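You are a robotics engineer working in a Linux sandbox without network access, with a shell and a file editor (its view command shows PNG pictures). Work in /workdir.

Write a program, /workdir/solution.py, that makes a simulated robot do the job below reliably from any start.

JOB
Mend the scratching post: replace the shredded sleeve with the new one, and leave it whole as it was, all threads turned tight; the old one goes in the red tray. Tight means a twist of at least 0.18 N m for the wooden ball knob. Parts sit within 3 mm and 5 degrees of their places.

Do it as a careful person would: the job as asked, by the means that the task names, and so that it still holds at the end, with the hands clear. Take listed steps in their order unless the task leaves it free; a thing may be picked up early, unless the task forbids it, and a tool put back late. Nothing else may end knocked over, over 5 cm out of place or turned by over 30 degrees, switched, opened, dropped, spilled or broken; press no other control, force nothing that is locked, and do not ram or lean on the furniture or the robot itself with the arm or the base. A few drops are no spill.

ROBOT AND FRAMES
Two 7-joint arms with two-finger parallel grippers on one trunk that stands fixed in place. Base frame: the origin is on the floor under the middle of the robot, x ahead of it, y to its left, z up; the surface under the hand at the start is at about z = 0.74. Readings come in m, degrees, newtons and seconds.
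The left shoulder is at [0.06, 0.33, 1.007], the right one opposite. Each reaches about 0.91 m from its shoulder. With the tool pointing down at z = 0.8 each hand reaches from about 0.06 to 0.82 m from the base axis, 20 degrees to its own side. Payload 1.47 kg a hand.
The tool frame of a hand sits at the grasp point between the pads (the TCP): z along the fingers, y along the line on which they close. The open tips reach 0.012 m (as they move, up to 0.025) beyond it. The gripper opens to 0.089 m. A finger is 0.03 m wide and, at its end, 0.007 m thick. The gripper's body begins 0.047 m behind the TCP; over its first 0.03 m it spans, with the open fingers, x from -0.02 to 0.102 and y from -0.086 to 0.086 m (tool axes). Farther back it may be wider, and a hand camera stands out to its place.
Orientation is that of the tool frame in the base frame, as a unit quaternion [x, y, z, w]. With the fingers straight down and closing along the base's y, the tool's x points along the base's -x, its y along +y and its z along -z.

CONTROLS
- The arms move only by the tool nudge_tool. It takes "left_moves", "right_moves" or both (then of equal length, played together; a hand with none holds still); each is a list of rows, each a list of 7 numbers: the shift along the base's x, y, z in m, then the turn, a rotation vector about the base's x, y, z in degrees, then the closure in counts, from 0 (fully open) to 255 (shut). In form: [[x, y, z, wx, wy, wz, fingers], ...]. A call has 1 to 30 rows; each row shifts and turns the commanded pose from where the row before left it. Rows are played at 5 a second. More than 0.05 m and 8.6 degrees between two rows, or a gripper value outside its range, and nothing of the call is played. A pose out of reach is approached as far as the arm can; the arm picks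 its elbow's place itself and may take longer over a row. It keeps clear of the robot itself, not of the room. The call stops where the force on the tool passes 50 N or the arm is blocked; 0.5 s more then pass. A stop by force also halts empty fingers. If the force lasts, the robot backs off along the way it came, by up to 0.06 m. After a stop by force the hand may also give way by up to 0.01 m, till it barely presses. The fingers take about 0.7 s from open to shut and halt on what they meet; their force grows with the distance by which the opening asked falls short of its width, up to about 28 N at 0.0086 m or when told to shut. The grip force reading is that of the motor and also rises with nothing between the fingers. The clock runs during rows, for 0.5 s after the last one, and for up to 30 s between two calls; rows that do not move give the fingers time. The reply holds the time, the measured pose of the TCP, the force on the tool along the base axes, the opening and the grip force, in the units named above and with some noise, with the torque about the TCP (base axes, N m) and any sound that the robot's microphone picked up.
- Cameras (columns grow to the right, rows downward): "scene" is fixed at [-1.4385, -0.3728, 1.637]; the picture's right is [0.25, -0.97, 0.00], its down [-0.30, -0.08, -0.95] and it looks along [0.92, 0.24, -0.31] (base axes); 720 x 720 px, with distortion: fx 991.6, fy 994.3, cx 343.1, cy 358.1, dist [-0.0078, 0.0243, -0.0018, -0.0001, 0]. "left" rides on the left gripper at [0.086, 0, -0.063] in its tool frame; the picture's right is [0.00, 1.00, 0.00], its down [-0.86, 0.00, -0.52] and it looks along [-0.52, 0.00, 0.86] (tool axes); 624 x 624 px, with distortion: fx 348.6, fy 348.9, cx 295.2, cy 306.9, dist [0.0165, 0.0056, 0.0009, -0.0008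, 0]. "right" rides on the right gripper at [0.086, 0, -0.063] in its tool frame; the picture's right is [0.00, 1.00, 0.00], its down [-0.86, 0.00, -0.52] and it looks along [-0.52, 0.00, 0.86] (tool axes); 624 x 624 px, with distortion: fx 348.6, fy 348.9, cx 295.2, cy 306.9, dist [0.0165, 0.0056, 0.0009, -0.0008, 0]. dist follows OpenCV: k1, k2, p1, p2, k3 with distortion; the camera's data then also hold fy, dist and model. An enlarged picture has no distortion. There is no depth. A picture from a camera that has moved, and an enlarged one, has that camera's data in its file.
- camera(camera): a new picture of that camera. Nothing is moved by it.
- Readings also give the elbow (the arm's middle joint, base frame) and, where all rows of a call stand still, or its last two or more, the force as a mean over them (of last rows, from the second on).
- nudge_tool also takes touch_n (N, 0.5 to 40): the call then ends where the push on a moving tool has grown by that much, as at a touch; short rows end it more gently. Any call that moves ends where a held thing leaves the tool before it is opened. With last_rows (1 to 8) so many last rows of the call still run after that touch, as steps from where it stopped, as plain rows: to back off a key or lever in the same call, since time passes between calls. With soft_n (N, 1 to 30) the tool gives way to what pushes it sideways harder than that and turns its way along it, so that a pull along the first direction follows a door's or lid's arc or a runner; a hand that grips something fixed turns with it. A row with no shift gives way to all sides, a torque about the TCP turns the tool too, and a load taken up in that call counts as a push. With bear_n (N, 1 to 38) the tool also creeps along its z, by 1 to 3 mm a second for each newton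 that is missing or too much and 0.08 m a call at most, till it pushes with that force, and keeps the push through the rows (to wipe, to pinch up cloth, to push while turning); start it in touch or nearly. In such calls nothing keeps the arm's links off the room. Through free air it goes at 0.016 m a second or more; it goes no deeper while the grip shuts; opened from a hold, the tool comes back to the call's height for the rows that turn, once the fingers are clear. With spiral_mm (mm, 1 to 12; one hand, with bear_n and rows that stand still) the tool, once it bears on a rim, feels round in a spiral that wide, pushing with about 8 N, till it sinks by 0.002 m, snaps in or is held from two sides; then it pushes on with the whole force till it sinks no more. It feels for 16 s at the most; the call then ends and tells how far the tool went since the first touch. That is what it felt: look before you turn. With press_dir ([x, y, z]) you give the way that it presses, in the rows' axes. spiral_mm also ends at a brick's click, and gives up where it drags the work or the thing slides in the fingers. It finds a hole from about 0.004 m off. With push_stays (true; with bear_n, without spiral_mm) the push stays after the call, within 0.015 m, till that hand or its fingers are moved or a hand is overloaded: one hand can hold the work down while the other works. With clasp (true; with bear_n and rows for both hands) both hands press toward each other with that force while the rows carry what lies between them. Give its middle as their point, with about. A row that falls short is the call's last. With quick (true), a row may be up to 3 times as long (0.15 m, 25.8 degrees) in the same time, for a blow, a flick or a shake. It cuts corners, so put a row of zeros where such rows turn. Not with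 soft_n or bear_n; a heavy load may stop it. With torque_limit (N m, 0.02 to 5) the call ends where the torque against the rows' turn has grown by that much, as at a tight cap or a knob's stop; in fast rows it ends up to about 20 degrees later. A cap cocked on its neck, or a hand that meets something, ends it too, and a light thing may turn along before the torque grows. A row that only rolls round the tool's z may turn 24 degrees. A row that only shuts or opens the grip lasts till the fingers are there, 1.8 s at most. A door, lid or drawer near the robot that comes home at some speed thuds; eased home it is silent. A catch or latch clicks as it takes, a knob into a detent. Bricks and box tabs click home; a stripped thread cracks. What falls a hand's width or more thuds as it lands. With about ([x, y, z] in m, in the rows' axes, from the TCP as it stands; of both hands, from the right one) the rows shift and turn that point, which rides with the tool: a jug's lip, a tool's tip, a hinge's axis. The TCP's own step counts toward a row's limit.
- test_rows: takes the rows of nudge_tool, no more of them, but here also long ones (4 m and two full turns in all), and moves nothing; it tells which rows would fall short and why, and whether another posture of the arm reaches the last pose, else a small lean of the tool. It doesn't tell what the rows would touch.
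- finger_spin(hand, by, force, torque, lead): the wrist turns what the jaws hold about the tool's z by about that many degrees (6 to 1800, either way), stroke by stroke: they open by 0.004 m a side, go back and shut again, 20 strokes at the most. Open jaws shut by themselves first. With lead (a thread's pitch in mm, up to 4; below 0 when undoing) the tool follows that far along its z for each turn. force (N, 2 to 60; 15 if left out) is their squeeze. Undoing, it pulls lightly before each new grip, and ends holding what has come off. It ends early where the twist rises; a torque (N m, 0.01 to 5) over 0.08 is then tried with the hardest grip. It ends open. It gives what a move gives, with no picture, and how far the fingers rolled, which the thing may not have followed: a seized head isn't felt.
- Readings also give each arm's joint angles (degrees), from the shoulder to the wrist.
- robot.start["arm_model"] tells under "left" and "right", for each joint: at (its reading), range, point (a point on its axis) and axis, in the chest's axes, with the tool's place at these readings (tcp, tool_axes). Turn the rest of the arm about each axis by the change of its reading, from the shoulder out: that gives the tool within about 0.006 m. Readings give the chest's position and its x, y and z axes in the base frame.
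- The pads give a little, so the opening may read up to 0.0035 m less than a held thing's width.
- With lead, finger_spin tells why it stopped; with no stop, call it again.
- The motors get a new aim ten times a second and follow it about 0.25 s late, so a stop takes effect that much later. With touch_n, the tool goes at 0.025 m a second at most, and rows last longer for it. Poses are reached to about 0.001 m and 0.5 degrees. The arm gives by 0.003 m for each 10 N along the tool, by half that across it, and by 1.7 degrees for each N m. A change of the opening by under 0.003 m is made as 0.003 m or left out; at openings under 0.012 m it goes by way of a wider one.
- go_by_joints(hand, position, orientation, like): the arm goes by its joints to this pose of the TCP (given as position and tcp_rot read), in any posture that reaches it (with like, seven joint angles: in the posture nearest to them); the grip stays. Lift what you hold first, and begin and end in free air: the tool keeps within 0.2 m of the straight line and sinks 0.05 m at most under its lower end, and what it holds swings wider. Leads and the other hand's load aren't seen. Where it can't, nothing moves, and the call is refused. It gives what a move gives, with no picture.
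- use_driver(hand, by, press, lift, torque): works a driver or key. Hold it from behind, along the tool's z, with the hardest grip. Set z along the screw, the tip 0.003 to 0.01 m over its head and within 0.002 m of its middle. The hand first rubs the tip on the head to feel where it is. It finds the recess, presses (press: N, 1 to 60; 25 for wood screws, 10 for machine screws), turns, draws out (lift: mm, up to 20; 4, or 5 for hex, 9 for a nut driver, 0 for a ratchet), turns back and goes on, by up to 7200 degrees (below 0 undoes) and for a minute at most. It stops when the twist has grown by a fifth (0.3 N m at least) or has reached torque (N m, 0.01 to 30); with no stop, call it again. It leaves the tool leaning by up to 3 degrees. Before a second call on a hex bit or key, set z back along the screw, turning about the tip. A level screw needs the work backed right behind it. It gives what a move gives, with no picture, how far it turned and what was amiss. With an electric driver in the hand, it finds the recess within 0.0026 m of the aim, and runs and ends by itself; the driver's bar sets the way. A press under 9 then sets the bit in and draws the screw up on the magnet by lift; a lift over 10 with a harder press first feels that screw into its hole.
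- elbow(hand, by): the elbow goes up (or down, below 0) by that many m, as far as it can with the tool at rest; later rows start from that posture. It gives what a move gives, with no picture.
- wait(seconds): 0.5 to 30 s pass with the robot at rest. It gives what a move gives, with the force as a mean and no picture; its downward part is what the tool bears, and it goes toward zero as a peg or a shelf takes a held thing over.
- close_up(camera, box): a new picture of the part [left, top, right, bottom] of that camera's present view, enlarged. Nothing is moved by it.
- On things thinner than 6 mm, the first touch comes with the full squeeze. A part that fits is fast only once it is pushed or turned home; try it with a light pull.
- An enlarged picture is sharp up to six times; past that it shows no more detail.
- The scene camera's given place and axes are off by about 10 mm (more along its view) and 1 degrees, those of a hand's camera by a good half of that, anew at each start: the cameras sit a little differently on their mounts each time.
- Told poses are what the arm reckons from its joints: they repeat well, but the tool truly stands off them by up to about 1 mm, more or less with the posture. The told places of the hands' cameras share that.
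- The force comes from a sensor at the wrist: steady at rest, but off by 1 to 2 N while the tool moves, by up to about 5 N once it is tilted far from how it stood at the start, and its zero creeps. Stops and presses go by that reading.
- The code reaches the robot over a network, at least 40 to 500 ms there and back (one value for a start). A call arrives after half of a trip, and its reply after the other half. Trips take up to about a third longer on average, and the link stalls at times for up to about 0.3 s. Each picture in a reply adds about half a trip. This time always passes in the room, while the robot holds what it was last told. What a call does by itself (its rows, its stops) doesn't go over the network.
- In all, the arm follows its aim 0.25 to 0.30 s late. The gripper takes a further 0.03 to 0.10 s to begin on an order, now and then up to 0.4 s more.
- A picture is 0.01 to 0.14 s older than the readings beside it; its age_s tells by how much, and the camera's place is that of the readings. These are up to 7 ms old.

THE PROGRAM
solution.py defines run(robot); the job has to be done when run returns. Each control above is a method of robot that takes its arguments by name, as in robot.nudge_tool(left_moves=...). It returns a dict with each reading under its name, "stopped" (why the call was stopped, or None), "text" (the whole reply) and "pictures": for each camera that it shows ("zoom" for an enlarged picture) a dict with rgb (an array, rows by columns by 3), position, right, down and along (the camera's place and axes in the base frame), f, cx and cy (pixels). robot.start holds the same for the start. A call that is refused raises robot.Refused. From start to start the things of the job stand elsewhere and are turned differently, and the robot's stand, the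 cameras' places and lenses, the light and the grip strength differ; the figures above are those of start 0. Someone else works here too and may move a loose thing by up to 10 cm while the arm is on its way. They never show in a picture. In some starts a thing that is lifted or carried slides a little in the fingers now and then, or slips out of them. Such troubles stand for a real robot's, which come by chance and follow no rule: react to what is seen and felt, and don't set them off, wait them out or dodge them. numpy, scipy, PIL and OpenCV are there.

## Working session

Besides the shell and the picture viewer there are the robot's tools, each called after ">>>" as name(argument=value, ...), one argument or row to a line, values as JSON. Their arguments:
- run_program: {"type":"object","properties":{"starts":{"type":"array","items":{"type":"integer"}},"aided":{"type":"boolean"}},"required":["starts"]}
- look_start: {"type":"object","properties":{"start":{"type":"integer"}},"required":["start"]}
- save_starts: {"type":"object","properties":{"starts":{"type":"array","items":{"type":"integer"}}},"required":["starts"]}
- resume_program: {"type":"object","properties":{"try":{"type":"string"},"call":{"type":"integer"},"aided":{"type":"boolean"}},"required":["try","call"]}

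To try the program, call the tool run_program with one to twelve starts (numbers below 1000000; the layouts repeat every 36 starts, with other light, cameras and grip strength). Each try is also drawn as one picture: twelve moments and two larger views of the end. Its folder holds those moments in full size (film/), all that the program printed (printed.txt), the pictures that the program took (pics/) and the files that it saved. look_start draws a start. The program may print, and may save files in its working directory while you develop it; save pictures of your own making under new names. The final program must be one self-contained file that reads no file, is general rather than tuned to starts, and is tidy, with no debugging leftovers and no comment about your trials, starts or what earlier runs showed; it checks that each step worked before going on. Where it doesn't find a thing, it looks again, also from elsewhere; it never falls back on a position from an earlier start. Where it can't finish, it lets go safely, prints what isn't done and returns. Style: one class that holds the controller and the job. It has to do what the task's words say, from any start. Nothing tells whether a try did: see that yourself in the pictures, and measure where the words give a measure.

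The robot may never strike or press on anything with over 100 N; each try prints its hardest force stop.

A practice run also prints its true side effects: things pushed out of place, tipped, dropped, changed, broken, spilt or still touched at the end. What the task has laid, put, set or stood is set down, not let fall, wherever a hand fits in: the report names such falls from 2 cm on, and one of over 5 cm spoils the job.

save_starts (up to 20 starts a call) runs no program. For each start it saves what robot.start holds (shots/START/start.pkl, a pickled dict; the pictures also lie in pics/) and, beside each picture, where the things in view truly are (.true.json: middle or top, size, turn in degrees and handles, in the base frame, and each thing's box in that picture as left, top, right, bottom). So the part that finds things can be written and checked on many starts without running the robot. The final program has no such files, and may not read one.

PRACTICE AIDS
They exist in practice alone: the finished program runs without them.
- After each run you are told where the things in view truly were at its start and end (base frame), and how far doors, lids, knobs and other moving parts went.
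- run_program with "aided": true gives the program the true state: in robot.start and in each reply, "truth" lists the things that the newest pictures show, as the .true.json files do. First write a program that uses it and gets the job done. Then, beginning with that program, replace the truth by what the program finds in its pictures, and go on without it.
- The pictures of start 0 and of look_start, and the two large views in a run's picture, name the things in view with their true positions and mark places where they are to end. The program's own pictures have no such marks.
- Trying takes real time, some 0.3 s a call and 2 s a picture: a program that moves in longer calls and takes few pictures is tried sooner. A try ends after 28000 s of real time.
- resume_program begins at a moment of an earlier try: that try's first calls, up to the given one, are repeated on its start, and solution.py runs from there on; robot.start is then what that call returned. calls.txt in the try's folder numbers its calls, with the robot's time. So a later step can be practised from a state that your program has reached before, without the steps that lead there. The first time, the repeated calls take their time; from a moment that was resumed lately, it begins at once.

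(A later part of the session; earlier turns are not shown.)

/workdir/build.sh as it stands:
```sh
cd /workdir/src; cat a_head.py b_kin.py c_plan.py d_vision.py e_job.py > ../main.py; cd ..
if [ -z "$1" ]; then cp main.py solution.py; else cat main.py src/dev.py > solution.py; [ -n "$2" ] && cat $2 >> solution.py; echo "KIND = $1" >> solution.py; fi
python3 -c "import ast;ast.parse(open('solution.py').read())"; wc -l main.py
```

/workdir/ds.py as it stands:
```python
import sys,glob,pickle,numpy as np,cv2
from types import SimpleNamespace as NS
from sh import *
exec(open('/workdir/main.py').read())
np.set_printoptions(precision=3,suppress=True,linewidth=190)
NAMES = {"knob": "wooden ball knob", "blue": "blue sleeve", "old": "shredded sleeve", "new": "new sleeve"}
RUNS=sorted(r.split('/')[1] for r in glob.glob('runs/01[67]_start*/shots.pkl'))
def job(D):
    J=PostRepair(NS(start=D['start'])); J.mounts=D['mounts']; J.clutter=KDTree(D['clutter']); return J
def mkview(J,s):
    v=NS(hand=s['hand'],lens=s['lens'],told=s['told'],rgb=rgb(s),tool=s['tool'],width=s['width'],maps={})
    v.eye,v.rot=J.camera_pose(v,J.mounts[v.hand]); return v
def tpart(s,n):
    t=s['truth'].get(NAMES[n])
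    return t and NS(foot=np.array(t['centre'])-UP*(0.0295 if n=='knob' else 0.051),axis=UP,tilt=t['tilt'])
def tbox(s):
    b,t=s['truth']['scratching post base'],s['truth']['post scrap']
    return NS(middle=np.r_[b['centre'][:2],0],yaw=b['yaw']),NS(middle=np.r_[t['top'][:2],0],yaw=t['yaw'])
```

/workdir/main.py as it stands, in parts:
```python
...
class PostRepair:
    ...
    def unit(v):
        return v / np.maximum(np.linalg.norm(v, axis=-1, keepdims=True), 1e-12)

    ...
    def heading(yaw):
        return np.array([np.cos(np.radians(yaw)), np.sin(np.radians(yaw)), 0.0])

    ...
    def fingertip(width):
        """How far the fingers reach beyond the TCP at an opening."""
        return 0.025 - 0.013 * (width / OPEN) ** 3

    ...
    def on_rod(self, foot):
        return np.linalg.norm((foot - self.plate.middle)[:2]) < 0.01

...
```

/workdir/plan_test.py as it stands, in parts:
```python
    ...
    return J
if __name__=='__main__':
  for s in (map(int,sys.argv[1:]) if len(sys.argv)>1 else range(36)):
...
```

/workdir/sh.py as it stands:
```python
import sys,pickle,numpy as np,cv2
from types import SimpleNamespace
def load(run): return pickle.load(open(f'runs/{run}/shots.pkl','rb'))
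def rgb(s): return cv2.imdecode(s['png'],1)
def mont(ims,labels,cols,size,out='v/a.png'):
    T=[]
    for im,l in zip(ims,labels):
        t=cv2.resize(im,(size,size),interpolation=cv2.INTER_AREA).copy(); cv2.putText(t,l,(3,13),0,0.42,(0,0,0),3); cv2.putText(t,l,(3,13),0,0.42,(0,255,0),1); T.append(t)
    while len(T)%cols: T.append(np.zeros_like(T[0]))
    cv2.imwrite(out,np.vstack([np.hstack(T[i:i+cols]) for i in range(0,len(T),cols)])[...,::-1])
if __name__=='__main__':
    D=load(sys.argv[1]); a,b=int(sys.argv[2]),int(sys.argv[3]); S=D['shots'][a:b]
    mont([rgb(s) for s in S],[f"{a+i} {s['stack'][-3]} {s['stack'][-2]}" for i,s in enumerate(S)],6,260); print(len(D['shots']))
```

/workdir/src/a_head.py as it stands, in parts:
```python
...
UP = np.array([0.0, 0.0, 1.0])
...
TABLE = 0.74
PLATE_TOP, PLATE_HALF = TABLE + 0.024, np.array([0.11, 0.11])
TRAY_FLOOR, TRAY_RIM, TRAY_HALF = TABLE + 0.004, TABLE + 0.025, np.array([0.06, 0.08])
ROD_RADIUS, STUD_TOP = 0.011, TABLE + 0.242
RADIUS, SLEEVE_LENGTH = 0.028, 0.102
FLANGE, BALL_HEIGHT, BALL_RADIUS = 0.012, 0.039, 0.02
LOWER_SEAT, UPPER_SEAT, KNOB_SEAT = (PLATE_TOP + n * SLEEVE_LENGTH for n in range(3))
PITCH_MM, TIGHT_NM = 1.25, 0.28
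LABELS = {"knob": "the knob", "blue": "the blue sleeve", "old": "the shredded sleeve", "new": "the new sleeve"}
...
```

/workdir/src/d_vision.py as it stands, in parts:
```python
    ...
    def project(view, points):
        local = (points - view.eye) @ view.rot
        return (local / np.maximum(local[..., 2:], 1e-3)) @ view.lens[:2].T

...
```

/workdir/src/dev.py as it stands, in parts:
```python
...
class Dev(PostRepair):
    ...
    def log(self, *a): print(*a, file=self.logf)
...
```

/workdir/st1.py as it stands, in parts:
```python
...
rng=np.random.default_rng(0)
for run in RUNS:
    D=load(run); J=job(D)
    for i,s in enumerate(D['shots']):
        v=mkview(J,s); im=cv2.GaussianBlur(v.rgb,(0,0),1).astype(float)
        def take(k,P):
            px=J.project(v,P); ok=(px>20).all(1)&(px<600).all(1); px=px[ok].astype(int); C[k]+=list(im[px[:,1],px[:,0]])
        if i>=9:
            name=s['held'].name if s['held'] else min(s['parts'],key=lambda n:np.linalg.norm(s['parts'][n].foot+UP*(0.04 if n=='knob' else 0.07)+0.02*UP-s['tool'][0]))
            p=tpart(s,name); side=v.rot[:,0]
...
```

View /workdir/v/a.png

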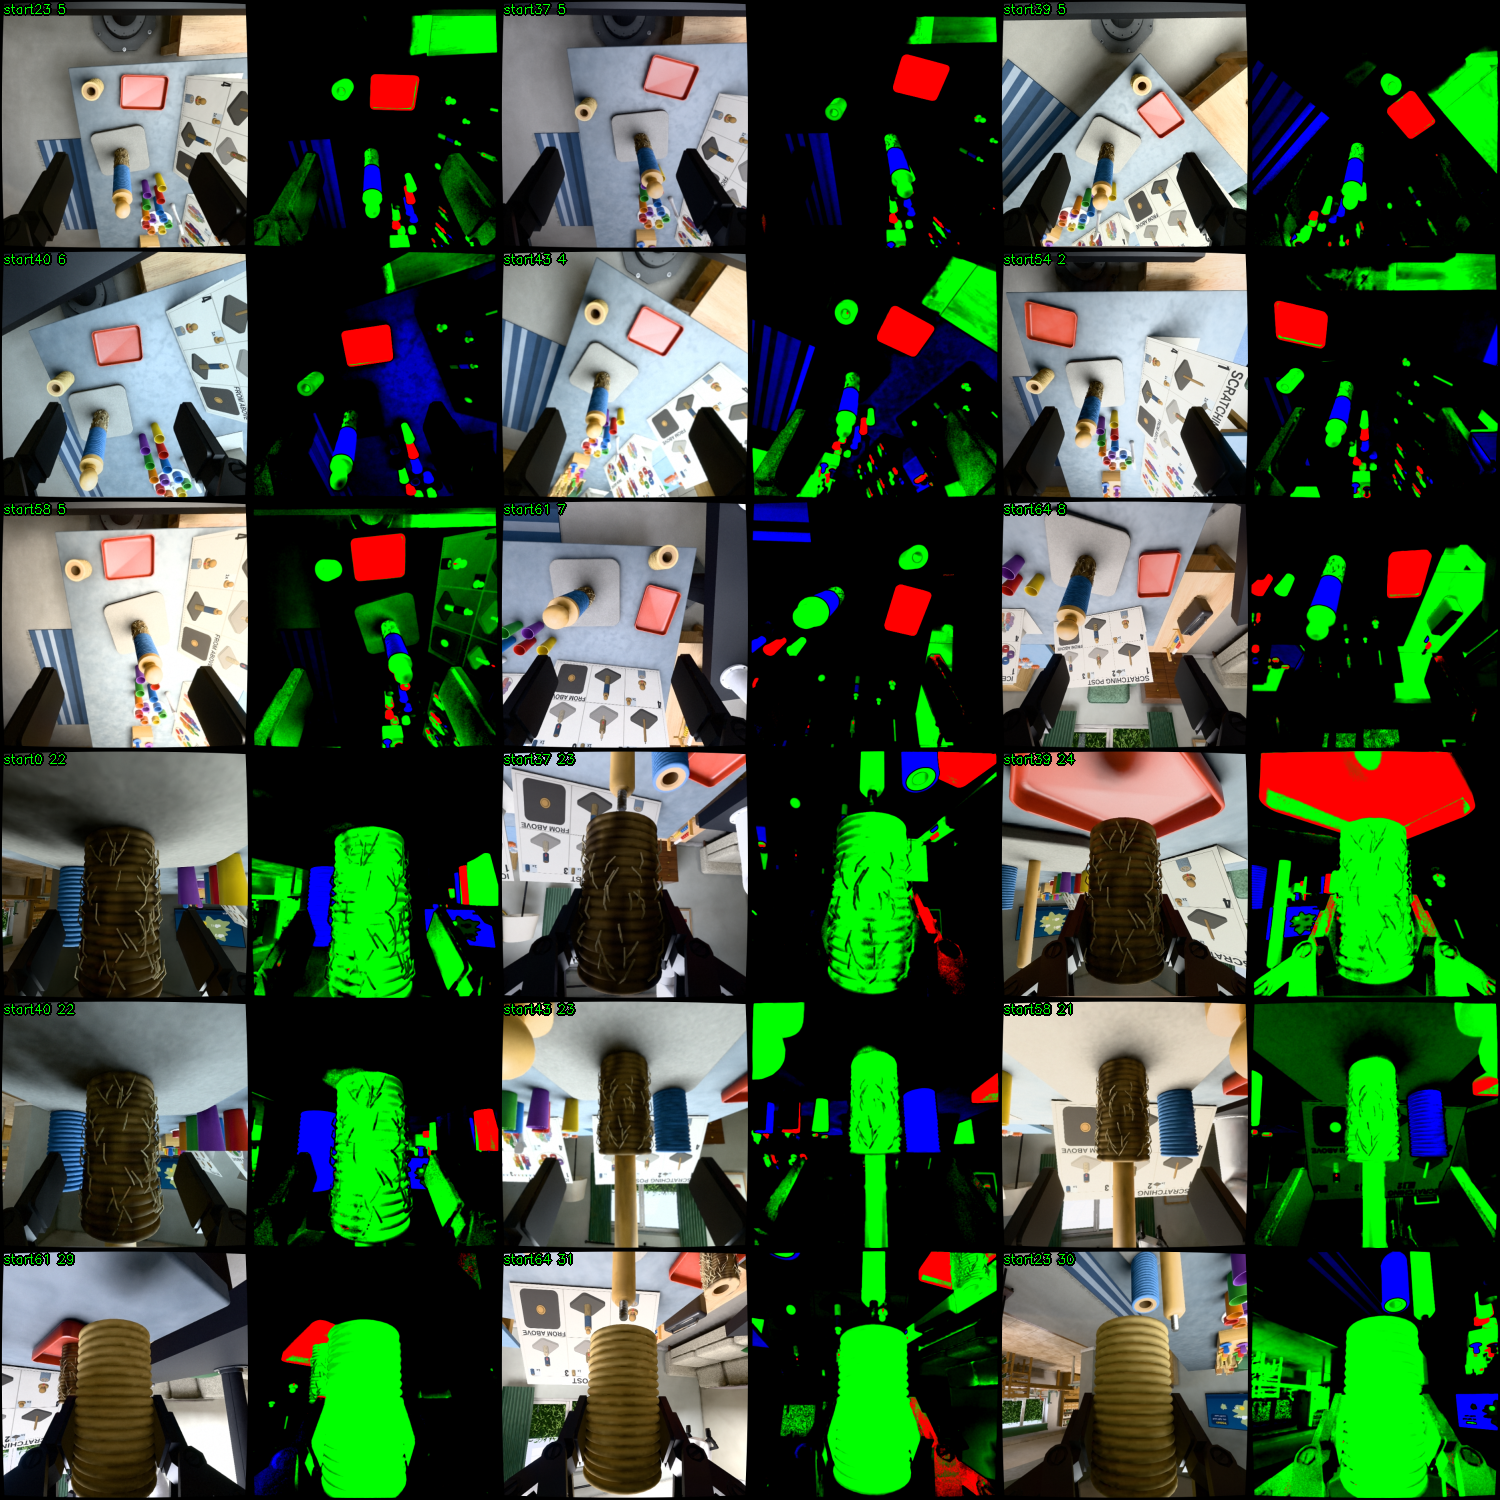

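```bash
cd /workdir && cat > src/d2_fit.py <<'EOF'
    # ------------------------------------------------------------------ finding things by their outlines

    def outline(self, view, name, feet, axes, band, count):
        """Points inside and outside the outline that a thing shows the camera, one row for each pose.

        The axis of the plate or the tray is its level heading.
        """
        feet, axes, sight = feet[:, None], axes[:, None], view.eye - feet[:, None]
        share = (2 * np.arange(count)[:, None] + 1) / count - 1
        grow = band * (0.15 + 0.85 * (0.618 * np.arange(count)[:, None] % 1)) * np.array([-1, 1])[:, None, None, None]
        pieces = []
        if name in BOXES:
            (length, width), top = BOXES[name]
            across = np.cross(UP, axes)
            for out, along, reach, span in ((axes, across, length, width), (across, axes, width, length)):
                for sign in (-1, 1):
                    wall_seen = sign * (sight * out).sum(axis=-1, keepdims=True) > reach
                    pieces.append(feet + sign * (reach + grow) * out + 0.8 * span * share * along
                                  + np.where(wall_seen, TABLE, top) * UP)
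            return np.concatenate(pieces, axis=2)
        bottom, top, radius = self.bare_rod() if name == "rod" else OUTLINES[name]
        height = (sight * axes).sum(axis=-1, keepdims=True)
        toward = self.unit(sight - height * axes)
        side = np.cross(axes, toward)
        graze = np.arccos(np.minimum(radius / (sight * toward).sum(axis=-1, keepdims=True), 1))
        flank = (bottom + top + 0.9 * share * (top - bottom)) / 2
        curves = [(sign * graze, flank) for sign in (-1, 1)] * (name != "knob")
        for hidden, level in ((height > bottom, bottom - grow), (height < top, top + grow)):
            curves.append((np.where(hidden, share * graze, np.pi + share * (np.pi - graze)), level))
        for phase, level in curves:
            pieces.append(feet + level * axes + (radius + grow) * (np.cos(phase) * toward + np.sin(phase) * side))
        if name == "knob":
            sight = sight - BALL_HEIGHT * axes
            seen = BALL_RADIUS / np.sqrt(1 - BALL_RADIUS ** 2 / (sight ** 2).sum(axis=-1, keepdims=True))
            for phase in (np.pi * share / 2, np.pi * share / 2 + np.pi):
                rim = np.cos(phase) * side + np.sin(phase) * np.cross(self.unit(sight), side)
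                pieces.append(feet + BALL_HEIGHT * axes + (seen + grow) * rim)
        return np.concatenate(pieces, axis=2)

    def bare_rod(self):
        covered = [part.foot[2] + SLEEVE_LENGTH for part in self.parts.values() if self.on_rod(part.foot)]
        return min(max(covered, default=PLATE_TOP), ROD_TOP), ROD_TOP, ROD_RADIUS

    def layers(self, view, name):
        """A picture as brightness, warmth, likeness to a thing's colour, and where the hand leaves it free."""
        if name not in view.layers:
            smooth = cv2.GaussianBlur(view.rgb.astype(np.float32), (0, 0), 0.8)
            red, green, blue = np.log((smooth + 6) / (290 - smooth)).transpose(2, 0, 1)
            warmth = red - blue
            redness = np.clip((red - green - 0.55 * np.abs(warmth)) / 0.2 - 0.5, 0, 1) * np.clip(warmth / 0.3 - 0.7, 0, 1)
            likeness = {"tray": redness, "blue": np.clip(-warmth / 0.7 - 1, 0, 1), "plate": np.clip(warmth, -1, 0.8) + 0.5
                        }.get(name, np.clip((warmth - 0.35) / 0.75, 0, 1) * (1 - redness))
            free = cv2.erode(view.valid, np.ones((5, 5)), borderValue=0)
            (place, rot), tip, half = view.tool, self.fingertip(view.width) + 0.002, view.width / 2
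            covers = [place + np.array([(x, side * y, z) for x in (-0.018, 0.018) for y, z in (
                (half - 0.001, tip), (half + 0.012, tip), (half, -0.045), (0.095, -0.045))]) @ rot.T for side in (-1, 1)]
            if view.load and view.load.name != name:
                covers.append(self.outline(view, view.load.name, (place + rot @ view.load.foot)[None],
                                           (rot @ view.load.axis)[None], 0.003, 12)[1, 0])
            for cover in covers:
                cv2.fillConvexPoly(free, cv2.convexHull(self.project(view, cover).astype(np.int32)), 0)
            view.layers[name] = np.dstack([green, warmth, likeness, free]).astype(np.float32)
        return view.layers[name]

    def contrast(self, views, names, poses, band, count=24):
        """For each pose (foot, axis): how well the outlines of things stand out, and how much of them shows.

        Names map to heights above the foot. The band is how far off an outline may be.
        """
        total, shown = np.zeros((2, len(poses)))
        for view, (name, height) in itertools.product(views, names.items()):
            pixel = np.linalg.norm(np.r_[poses[0, :2], max(poses[0, 2] + height, TABLE)] - view.eye) / view.lens[0, 0]
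            points = self.outline(view, name, poses[:, :3] + height * UP, self.unit(poses[:, 3:]), max(band, 3 * pixel), count)
            inner, outer = (cv2.remap(self.layers(view, name), pixels, None, cv2.INTER_LINEAR)
                            for pixels in np.clip(self.project(view, points), -9, 9999).astype(np.float32))
            step = np.linalg.norm(inner[..., :2] - outer[..., :2], axis=-1)
            free = inner[..., 3] * outer[..., 3]
            total += (free * (inner[..., 2] - outer[..., 2] + inner[..., 2] * step / (step + 0.5))).mean(axis=1) / 2
            shown += free.mean(axis=1)
        return total, shown

    def fit(self, views, names, foot, axis, shifts, turns=(), pivot=0.0):
        """The pose within some shifts and turns (about a point on the axis) at which outlines fit best."""
        start = np.r_[foot, axis]
        sways = [np.cross(np.radians(turn), axis) for turn in turns]
        basis = np.array([np.r_[shift, 0, 0, 0] for shift in shifts] + [np.r_[-pivot * sway, sway] for sway in sways])
        random, band = np.random.default_rng(0), min(np.abs(basis[:, :3]).max() / 2, 0.008)
        trials = random.uniform(-1, 1, (60 * len(basis) ** 2, len(basis)))
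        for _ in range(4 + 2 * len(basis)):
            best = trials[np.argsort(-self.contrast(views, names, start + trials @ basis, band)[0])[:12 + 4 * len(basis)]]
            trials = np.clip(random.multivariate_normal(best.mean(axis=0), 1.8 * np.cov(best.T), 60 * len(basis)), -1.2, 1.2)
            band *= 0.7
        pose = start + best.mean(axis=0) @ basis
        total, shown = self.contrast(views, names, pose[None], 0.003)
        return SimpleNamespace(foot=pose[:3], axis=self.unit(pose[3:]), quality=total[0] / max(shown[0], 0.25))
EOF
python3 - <<'EOF'
def sub(f,a,b,n=1):
    s=open(f).read(); assert a in s,(f,a); open(f,'w').write(s.replace(a,b,n))
sub('src/a_head.py','ROD_RADIUS, STUD_TOP = 0.011, TABLE + 0.242','ROD_RADIUS, ROD_TOP, STUD_TOP = 0.011, TABLE + 0.225, TABLE + 0.242')
sub('src/a_head.py','PITCH_MM, TIGHT_NM','''BOXES = {"plate": (PLATE_HALF, PLATE_TOP), "tray": (TRAY_HALF, TRAY_RIM)}
OUTLINES = {"knob": (0, FLANGE, RADIUS), "blue": (0, SLEEVE_LENGTH, RADIUS), "old": (0, SLEEVE_LENGTH, RADIUS), "new": (0, SLEEVE_LENGTH, RADIUS)}
PITCH_MM, TIGHT_NM''')
sub('build.sh','d_vision.py','d_vision.py d2_fit.py')
sub('ds.py',"width=s['width'],maps={})","width=s['width'],layers={},load=s['held']); v.valid=(v.rgb.max(2)>0).astype(np.uint8); v.valid=cv2.morphologyEx(v.valid,cv2.MORPH_CLOSE,np.ones((3,3)))")
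EOF
bash build.sh Aided; cat > ev1.py <<'EOF'
from ds import *
import time
def draw(J,v,name,foot,axis,col,im):
    p=J.project(v,J.outline(v,name,foot[None],axis[None],0.0,24)[0,0])
    for x,y in p:
        if abs(x)<2000 and abs(y)<2000: cv2.circle(im,(int(round(x)),int(round(y))),2,col,-1)
def subject(s):
    return s['held'].name if s['held'] else min(s['parts'],key=lambda n:np.linalg.norm(s['parts'][n].foot+UP*(0.06 if n=='knob' else 0.09)-s['tool'][0]))
if __name__=='__main__':
  rng=np.random.default_rng(1); rows=[]
  for run in RUNS[int(sys.argv[1])::2]:
    D=load(run); J=job(D)
    if run=='016_start23': continue
    for i,s in enumerate(D['shots']):
        if i<9: continue
        v=mkview(J,s); J.parts=s['parts']; J.plate=s['plate']; name=subject(s); t=tpart(s,name); p,R=s['tool']
        side=R[:,1]; ahead=J.unit(np.cross(side,UP)); t0=time.time()
        if s['held']:
            f=J.fit([v],{name:0},t.foot+rng.uniform(-1,1)*0.02*UP+rng.uniform(-1,1)*0.003*ahead,UP,[0.008*ahead,0.003*side,0.035*UP],[8*side]+[8*ahead]*(name=='knob'),0.039 if name=='knob' else 0.072); kind='held'
        else:
            f=J.fit([v],{name:0},t.foot+rng.uniform(-1,1,3)*[0.006,0.006,0],UP,0.01*np.eye(3)[:2]); kind='at' if abs(p[2]-t.foot[2]-(0.041 if name=='knob' else 0.072))<0.01 else 'near'
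        e=(f.foot-t.foot)*1e3; rows.append((run,i,name,kind,e@ahead,e@side,e[2],np.degrees(f.axis@ahead),np.degrees(f.axis@side),f.quality,t.tilt,time.time()-t0,f))
  pickle.dump(rows,open(f'v/ev{sys.argv[1]}.pkl','wb'))
EOF
cat > ev1s.py <<'EOF'
from ev1 import *
rows=sum((pickle.load(open(f'v/ev{k}.pkl','rb')) for k in (0,1)),[])
for name in NAMES:
    for kind in ('near','at','held'):
        A=np.array([r[4:12] for r in rows if r[2]==name and r[3]==kind]); B=A[A[:,6]<=1]
        print(f'{name:5}{kind:5}{len(A):4} mean',B[:,:5].mean(0).round(1),'sd',B[:,:5].std(0).round(1),'max',np.abs(B[:,:5]-B[:,:5].mean(0)).max(0).round(1),'Q %.2f %.2f'%(A[:,5].min(),np.median(A[:,5])),'t%.2f'%A[:,7].mean())
EOF
cat > ev1.sh <<'EOF'
export OMP_NUM_THREADS=1 OPENBLAS_NUM_THREADS=1; python3 ev1.py 0 & python3 ev1.py 1; wait; python3 ev1s.py
EOF
time bash ev1.sh
```

```text
846 main.py
knob near   52 mean [0.3 0.3 0.  0.  0. ] sd [0.9 0.8 0.  0.  0.3] max [1.8 2.3 0.  0.  1.2] Q 0.34 0.61 t0.05
knob at     26 mean [0.8 0.3 0.  0.  0. ] sd [1.  0.9 0.  0.  0.2] max [2.  2.4 0.  0.  0.3] Q 0.53 0.62 t0.05
knob held   78 mean [ 1.5  0.3 -3.3 -0.1  0. ] sd [3.5 0.7 8.6 2.3 1.2] max [14.7  2.  32.5  9.3  4.1] Q 0.36 0.59 t0.17
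blue near   53 mean [ 3.9  0.1  0.   0.  -0. ] sd [1.2 0.9 0.  0.  0.2] max [3.2 3.1 0.  0.  0.5] Q 0.54 0.80 t0.05
blue at     26 mean [3.6 0.2 0.  0.  0. ] sd [1.4 1.  0.  0.  0.2] max [3.1 3.7 0.  0.  0.3] Q 0.68 0.86 t0.05
blue held   80 mean [ 3.3  0.1 -0.2  0.2  0. ] sd [1.2 0.9 1.3 0.8 0.2] max [3.5 3.3 2.7 3.  0.4] Q 0.75 0.88 t0.12
old  near   28 mean [3.5 0.2 0.  0.  0. ] sd [2.2 0.9 0.  0.  0.2] max [5.4 3.1 0.  0.  0.3] Q 0.32 0.51 t0.05
old  at     15 mean [ 4.1  0.3  0.   0.  -0. ] sd [1.8 0.7 0.  0.  0.1] max [3.6 1.8 0.  0.  0.4] Q 0.50 0.65 t0.05
old  held   38 mean [ 4.7  0.3 -1.4  0.8 -0. ] sd [3.4 1.  1.7 2.8 0.2] max [11.   3.   3.1  7.7  0.4] Q 0.47 0.61 t0.12
new  near   23 mean [3.3 0.  0.  0.  0. ] sd [1.2 0.6 0.  0.  0.1] max [2.4 1.2 0.  0.  0.3] Q 0.48 0.72 t0.05
new  at     12 mean [ 3.   0.2  0.   0.  -0. ] sd [1.4 0.5 0.  0.  0.1] max [3.1 0.9 0.  0.  0.2] Q 0.66 0.77 t0.05
new  held   36 mean [ 3.3  0.1  0.1  0.3 -0. ] sd [1.5 0.6 0.9 0.7 0.1] max [3.3 1.4 2.  1.5 0.3] Q 0.66 0.80 t0.12
real	0m31.023s
user	0m54.795s
sys	0m2.990s
```

```bash
cd /workdir && cat > ev1v.py <<'EOF'
from ev1 import *
rows=sum((pickle.load(open(f'v/ev{k}.pkl','rb')) for k in (0,1)),[])
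sel=[]
for spec in sys.argv[1:]:
    name,kind,n=spec.split(':'); R=[r for r in rows if r[2]==name and r[3]==kind]; A=np.array([r[4:7] for r in R]); sel+=[R[i] for i in np.argsort(-np.linalg.norm(A-np.median(A,0),axis=1))[:int(n)]]
ims=[];L=[]
for r in sel:
    D=load(r[0]); J=job(D); s=D['shots'][r[1]]; v=mkview(J,s); im=(255*(v.rgb/255.)**0.7).astype(np.uint8); t=tpart(s,r[2]); im[J.layers(v,r[2])[...,3]==0,0]+=30
    draw(J,v,r[2],t.foot,UP,(0,255,0),im); draw(J,v,r[2],r[-1].foot,r[-1].axis,(255,0,255),im); ims.append(im); L.append(f'{r[0][4:]} {r[1]} {np.round(r[4:10],1)} t{r[10]}')
mont(ims,L,3,480)
EOF
python3 ev1v.py knob:held:4 old:held:2 
```

```text
(no output)
```

View /workdir/v/a.png

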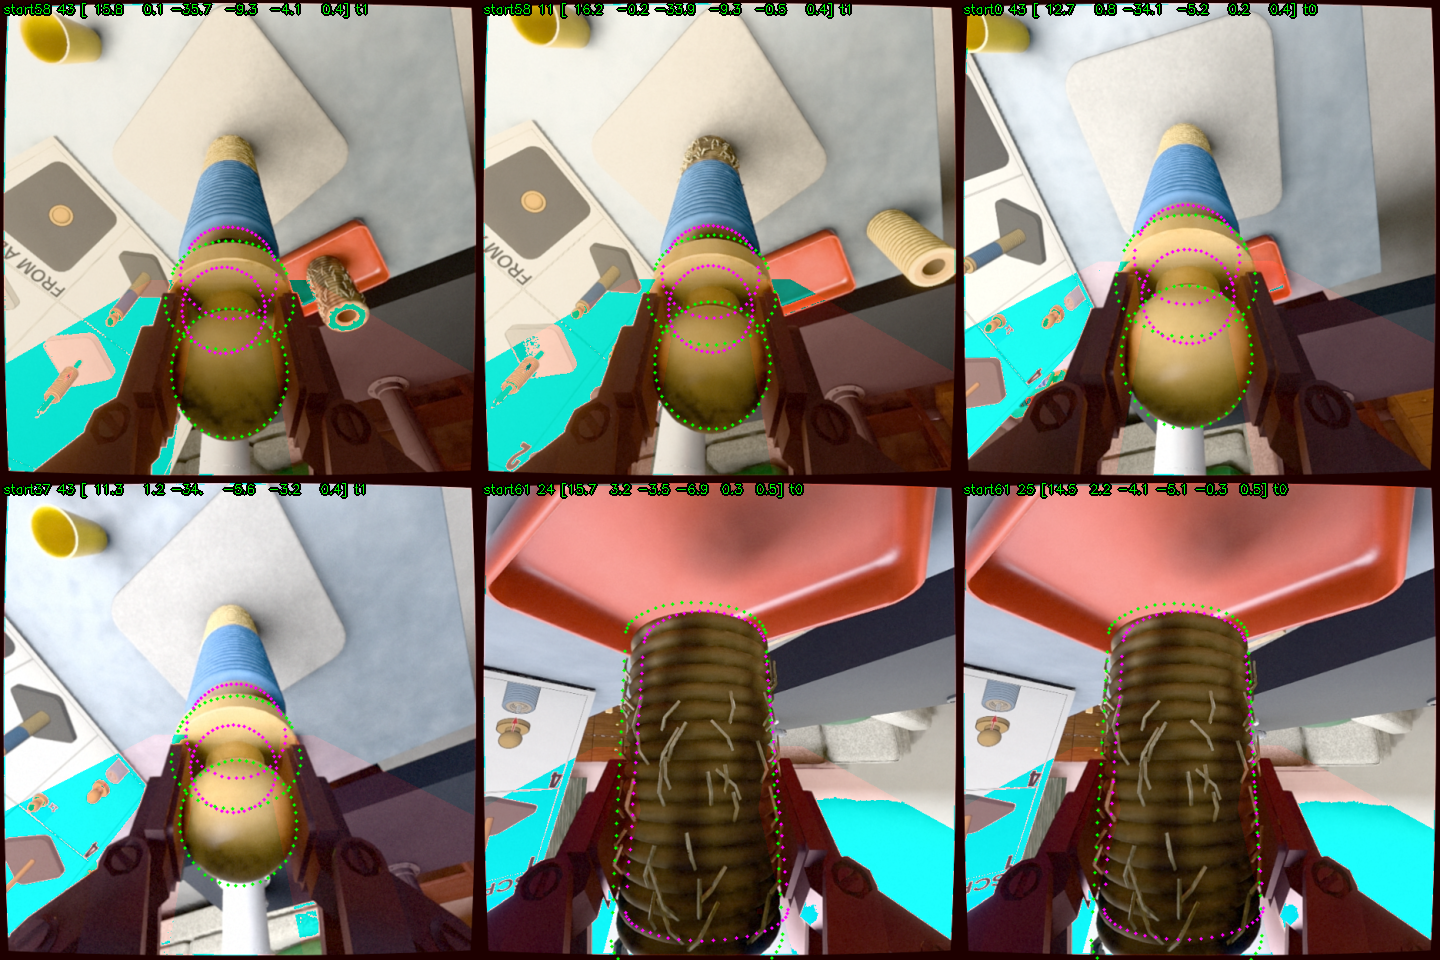

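```bash
cd /workdir && python3 - <<'EOF'
def sub(f,a,b,n=1):
    s=open(f).read(); assert a in s,(f,a); open(f,'w').write(s.replace(a,b,n))
sub('src/a_head.py','OUTLINES = {"knob": (0, FLANGE, RADIUS), "blue": (0, SLEEVE_LENGTH, RADIUS), "old": (0, SLEEVE_LENGTH, RADIUS), "new": (0, SLEEVE_LENGTH, RADIUS)}',
 'OUTLINES = {"knob": (0, FLANGE, RADIUS), **dict.fromkeys(("blue", "old", "new"), (0, SLEEVE_LENGTH, RADIUS - 0.0011))}')
sub('src/d2_fit.py','np.log((smooth + 6) / (290 - smooth))','np.log((smooth + 4) / (290 - smooth))')
sub('src/d2_fit.py','''            best = trials[np.argsort(-self.contrast(views, names, start + trials @ basis, band)[0])[:12 + 4 * len(basis)]]
''','''            scores = self.contrast(views, names, start + trials @ basis, band)[0] - 0.02 * (trials ** 2).sum(axis=1)
            best = trials[np.argsort(-scores)[:12 + 4 * len(basis)]]
''')
sub('src/d2_fit.py','(0.095, -0.045)','(half + 0.045, -0.045)')
sub('ev1.py',"rng.uniform(-1,1)*0.02*UP","rng.uniform(-1,1)*(0.007 if name=='knob' else 0.02)*UP")
sub('ev1.py',"0.035*UP]","(0.012 if name=='knob' else 0.035)*UP]")
open('ev1s.py','a').write('''
for run in RUNS:
    out=run[4:].ljust(8)
    for sel in (lambda r:r[2] in('blue','new') and r[3]=='held',lambda r:r[2] in('blue','new') and r[3]=='near',lambda r:r[2]=='knob' and r[3]=='held',lambda r:r[2]=='knob' and r[3]=='near'):
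        A=np.array([r[4:7] for r in rows if r[0]==run and sel(r) and r[10]<=1])
        if len(A): out+=' | '+' '.join('%4.1f'%x for x in A.mean(0))+' ~%.1f'%np.linalg.norm(A.std(0))
    print(out)
''')
EOF
bash build.sh Aided; bash ev1.sh
```

```text
847 main.py
knob near   52 mean [0.3 0.3 0.  0.  0. ] sd [1.  0.8 0.  0.  0.3] max [1.8 2.3 0.  0.  1.2] Q 0.34 0.61 t0.05
knob at     26 mean [0.8 0.3 0.  0.  0. ] sd [1.  0.9 0.  0.  0.2] max [2.  2.4 0.  0.  0.3] Q 0.53 0.63 t0.05
knob held   78 mean [ 0.5  0.3 -0.8  0.2  0.1] sd [1.  0.7 1.5 0.7 0.9] max [2.1 2.  3.2 2.2 2.5] Q 0.50 0.59 t0.17
blue near   53 mean [ 0.9  0.   0.   0.  -0. ] sd [1.5 0.8 0.  0.  0.2] max [4.2 3.1 0.  0.  0.5] Q 0.63 0.79 t0.05
blue at     26 mean [ 0.7 -0.1  0.   0.   0. ] sd [1.1 1.  0.  0.  0.2] max [3.1 3.6 0.  0.  0.3] Q 0.72 0.82 t0.05
blue held   80 mean [0.2 0.  0.4 1.3 0. ] sd [1.2 0.9 1.4 1.2 0.2] max [3.7 3.2 3.5 2.8 0.4] Q 0.74 0.85 t0.12
old  near   28 mean [0.6 0.3 0.  0.  0. ] sd [1.8 0.8 0.  0.  0.2] max [4.8 2.3 0.  0.  0.3] Q 0.36 0.55 t0.05
old  at     15 mean [ 1.4  0.1  0.   0.  -0. ] sd [2.3 0.7 0.  0.  0.1] max [5.7 1.1 0.  0.  0.4] Q 0.49 0.64 t0.05
old  held   38 mean [ 2.5  0.3 -0.7  0.6 -0. ] sd [3.5 1.1 1.8 1.8 0.2] max [8.8 2.8 3.7 4.  0.4] Q 0.48 0.64 t0.13
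new  near   23 mean [0.7 0.1 0.  0.  0. ] sd [1.3 0.7 0.  0.  0.1] max [2.5 1.8 0.  0.  0.3] Q 0.51 0.71 t0.05
new  at     12 mean [ 0.4  0.3  0.   0.  -0. ] sd [1.1 0.8 0.  0.  0.1] max [2.2 1.9 0.  0.  0.2] Q 0.65 0.74 t0.05
new  held   36 mean [ 0.3  0.   0.9  1.1 -0. ] sd [1.7 0.6 1.1 1.2 0.1] max [4.  1.1 3.  2.7 0.3] Q 0.64 0.78 t0.12
start0   | -0.7 -0.4  0.6 ~0.9 |  0.8 -0.2  0.0 ~0.6 | -0.0  0.3 -0.4 ~0.5 | -0.4  0.5  0.0 ~0.6
start12  |  0.1  2.9 -2.7 ~1.5 | -2.7  2.9  0.0 ~0.6 |  0.7 -0.9 -1.7 ~0.4 | -0.2 -0.4  0.0 ~0.5
start23 
start33  | -0.2  0.6  1.0 ~1.5 |  0.5  1.1  0.0 ~0.8 |  0.2  1.7  1.6 ~0.8 |  0.2  2.4  0.0 ~0.3
start12  |  1.0  0.3 -0.8 ~0.3 | -0.4  0.4  0.0 ~0.3 | -0.2 -0.4  1.1 ~0.5 |  0.4 -1.0  0.0 ~0.4
start23  | -0.1  0.2  2.3 ~0.6 |  2.6  0.1  0.0 ~0.7 |  2.0  0.8 -1.3 ~0.5 |  1.7  1.0  0.0 ~0.4
start31  | -0.3 -1.1 -0.3 ~0.9 |  0.3 -0.7  0.0 ~1.0 |  1.5 -0.9 -2.7 ~0.0 |  0.9 -0.8  0.0 ~0.4
start37  |  2.0  0.3  1.2 ~1.2 |  2.9  0.1  0.0 ~0.9 | -0.6 -0.3 -1.7 ~0.6 | -0.8  0.1  0.0 ~0.6
start39  |  1.0 -0.9 -0.6 ~0.7 |  0.1 -0.9  0.0 ~0.7 |  1.3  0.3 -2.9 ~0.4 |  0.7  0.4  0.0 ~0.5
start40  | -0.5  0.1 -0.6 ~1.4 | -1.2 -0.1  0.0 ~0.6 | -0.6  0.7 -0.5 ~0.8 | -1.2  0.4  0.0 ~0.3
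start43  | -0.4  0.3  2.5 ~1.4 |  1.6  0.3  0.0 ~0.6 |  1.4  0.4  0.0 ~0.0 |  1.2 -0.3  0.0 ~0.3
start50  |  0.5 -1.1  0.5 ~0.7 |  2.8 -0.8  0.0 ~0.5 | -0.8  0.7  0.0 ~0.6
start54  | -0.4 -0.4  1.6 ~1.2 |  0.9 -0.8  0.0 ~0.7 |  0.4  0.4  1.2 ~0.8 |  0.6  0.1  0.0 ~0.3
start58  | -0.6  0.0  1.2 ~1.6 |  0.8  0.3  0.0 ~1.2 |  0.5  0.1  0.0 ~0.8 |  1.2 -0.1  0.0 ~0.2
start61  |  1.1  0.5  0.4 ~1.1 |  2.2  0.4  0.0 ~0.7 |  2.4  0.2 -2.5 ~0.7 |  1.4  0.6  0.0 ~0.5
start64  |  1.7  0.4 -1.2 ~1.5 |  0.1  0.2  0.0 ~0.7 |  0.6  0.3 -2.5 ~0.6 | -0.5 -0.4  0.0 ~0.4
```

```bash
cd /workdir && cat > fv.py <<'EOF'
from ds import *
ims=[]
for run,i in (('016_start12',4),('016_start12',2),('017_start37',5),('017_start43',8)):
    D=load(run); J=job(D); s=D['shots'][i]; v=mkview(J,s); im=(255*(v.rgb/255.)**0.6).astype(np.uint8); im=cv2.resize(im,None,fx=2,fy=2,interpolation=cv2.INTER_CUBIC); p,R=v.tool; h=v.width/2
    for sd in (-1,1):
        for x,y,z in [(x,y,z) for x in (-0.015,0.015) for y in (h,h+0.007) for z in (0.012,0,-0.02)]:
            q=J.project(v,p+R@[x,sd*y,z])*2+0.5; cv2.circle(im,tuple(q.round().astype(int).tolist()),3,(255,0,0) if y==h else (0,255,0),-1)
    ims.append(np.hstack([im[660:1160,0:420],im[660:1160,800:1220]]))
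cv2.imwrite('v/a.png',np.vstack([np.hstack(ims[:2]),np.hstack(ims[2:])])[...,::-1])
EOF
python3 fv.py
```

```text
(no output)
```

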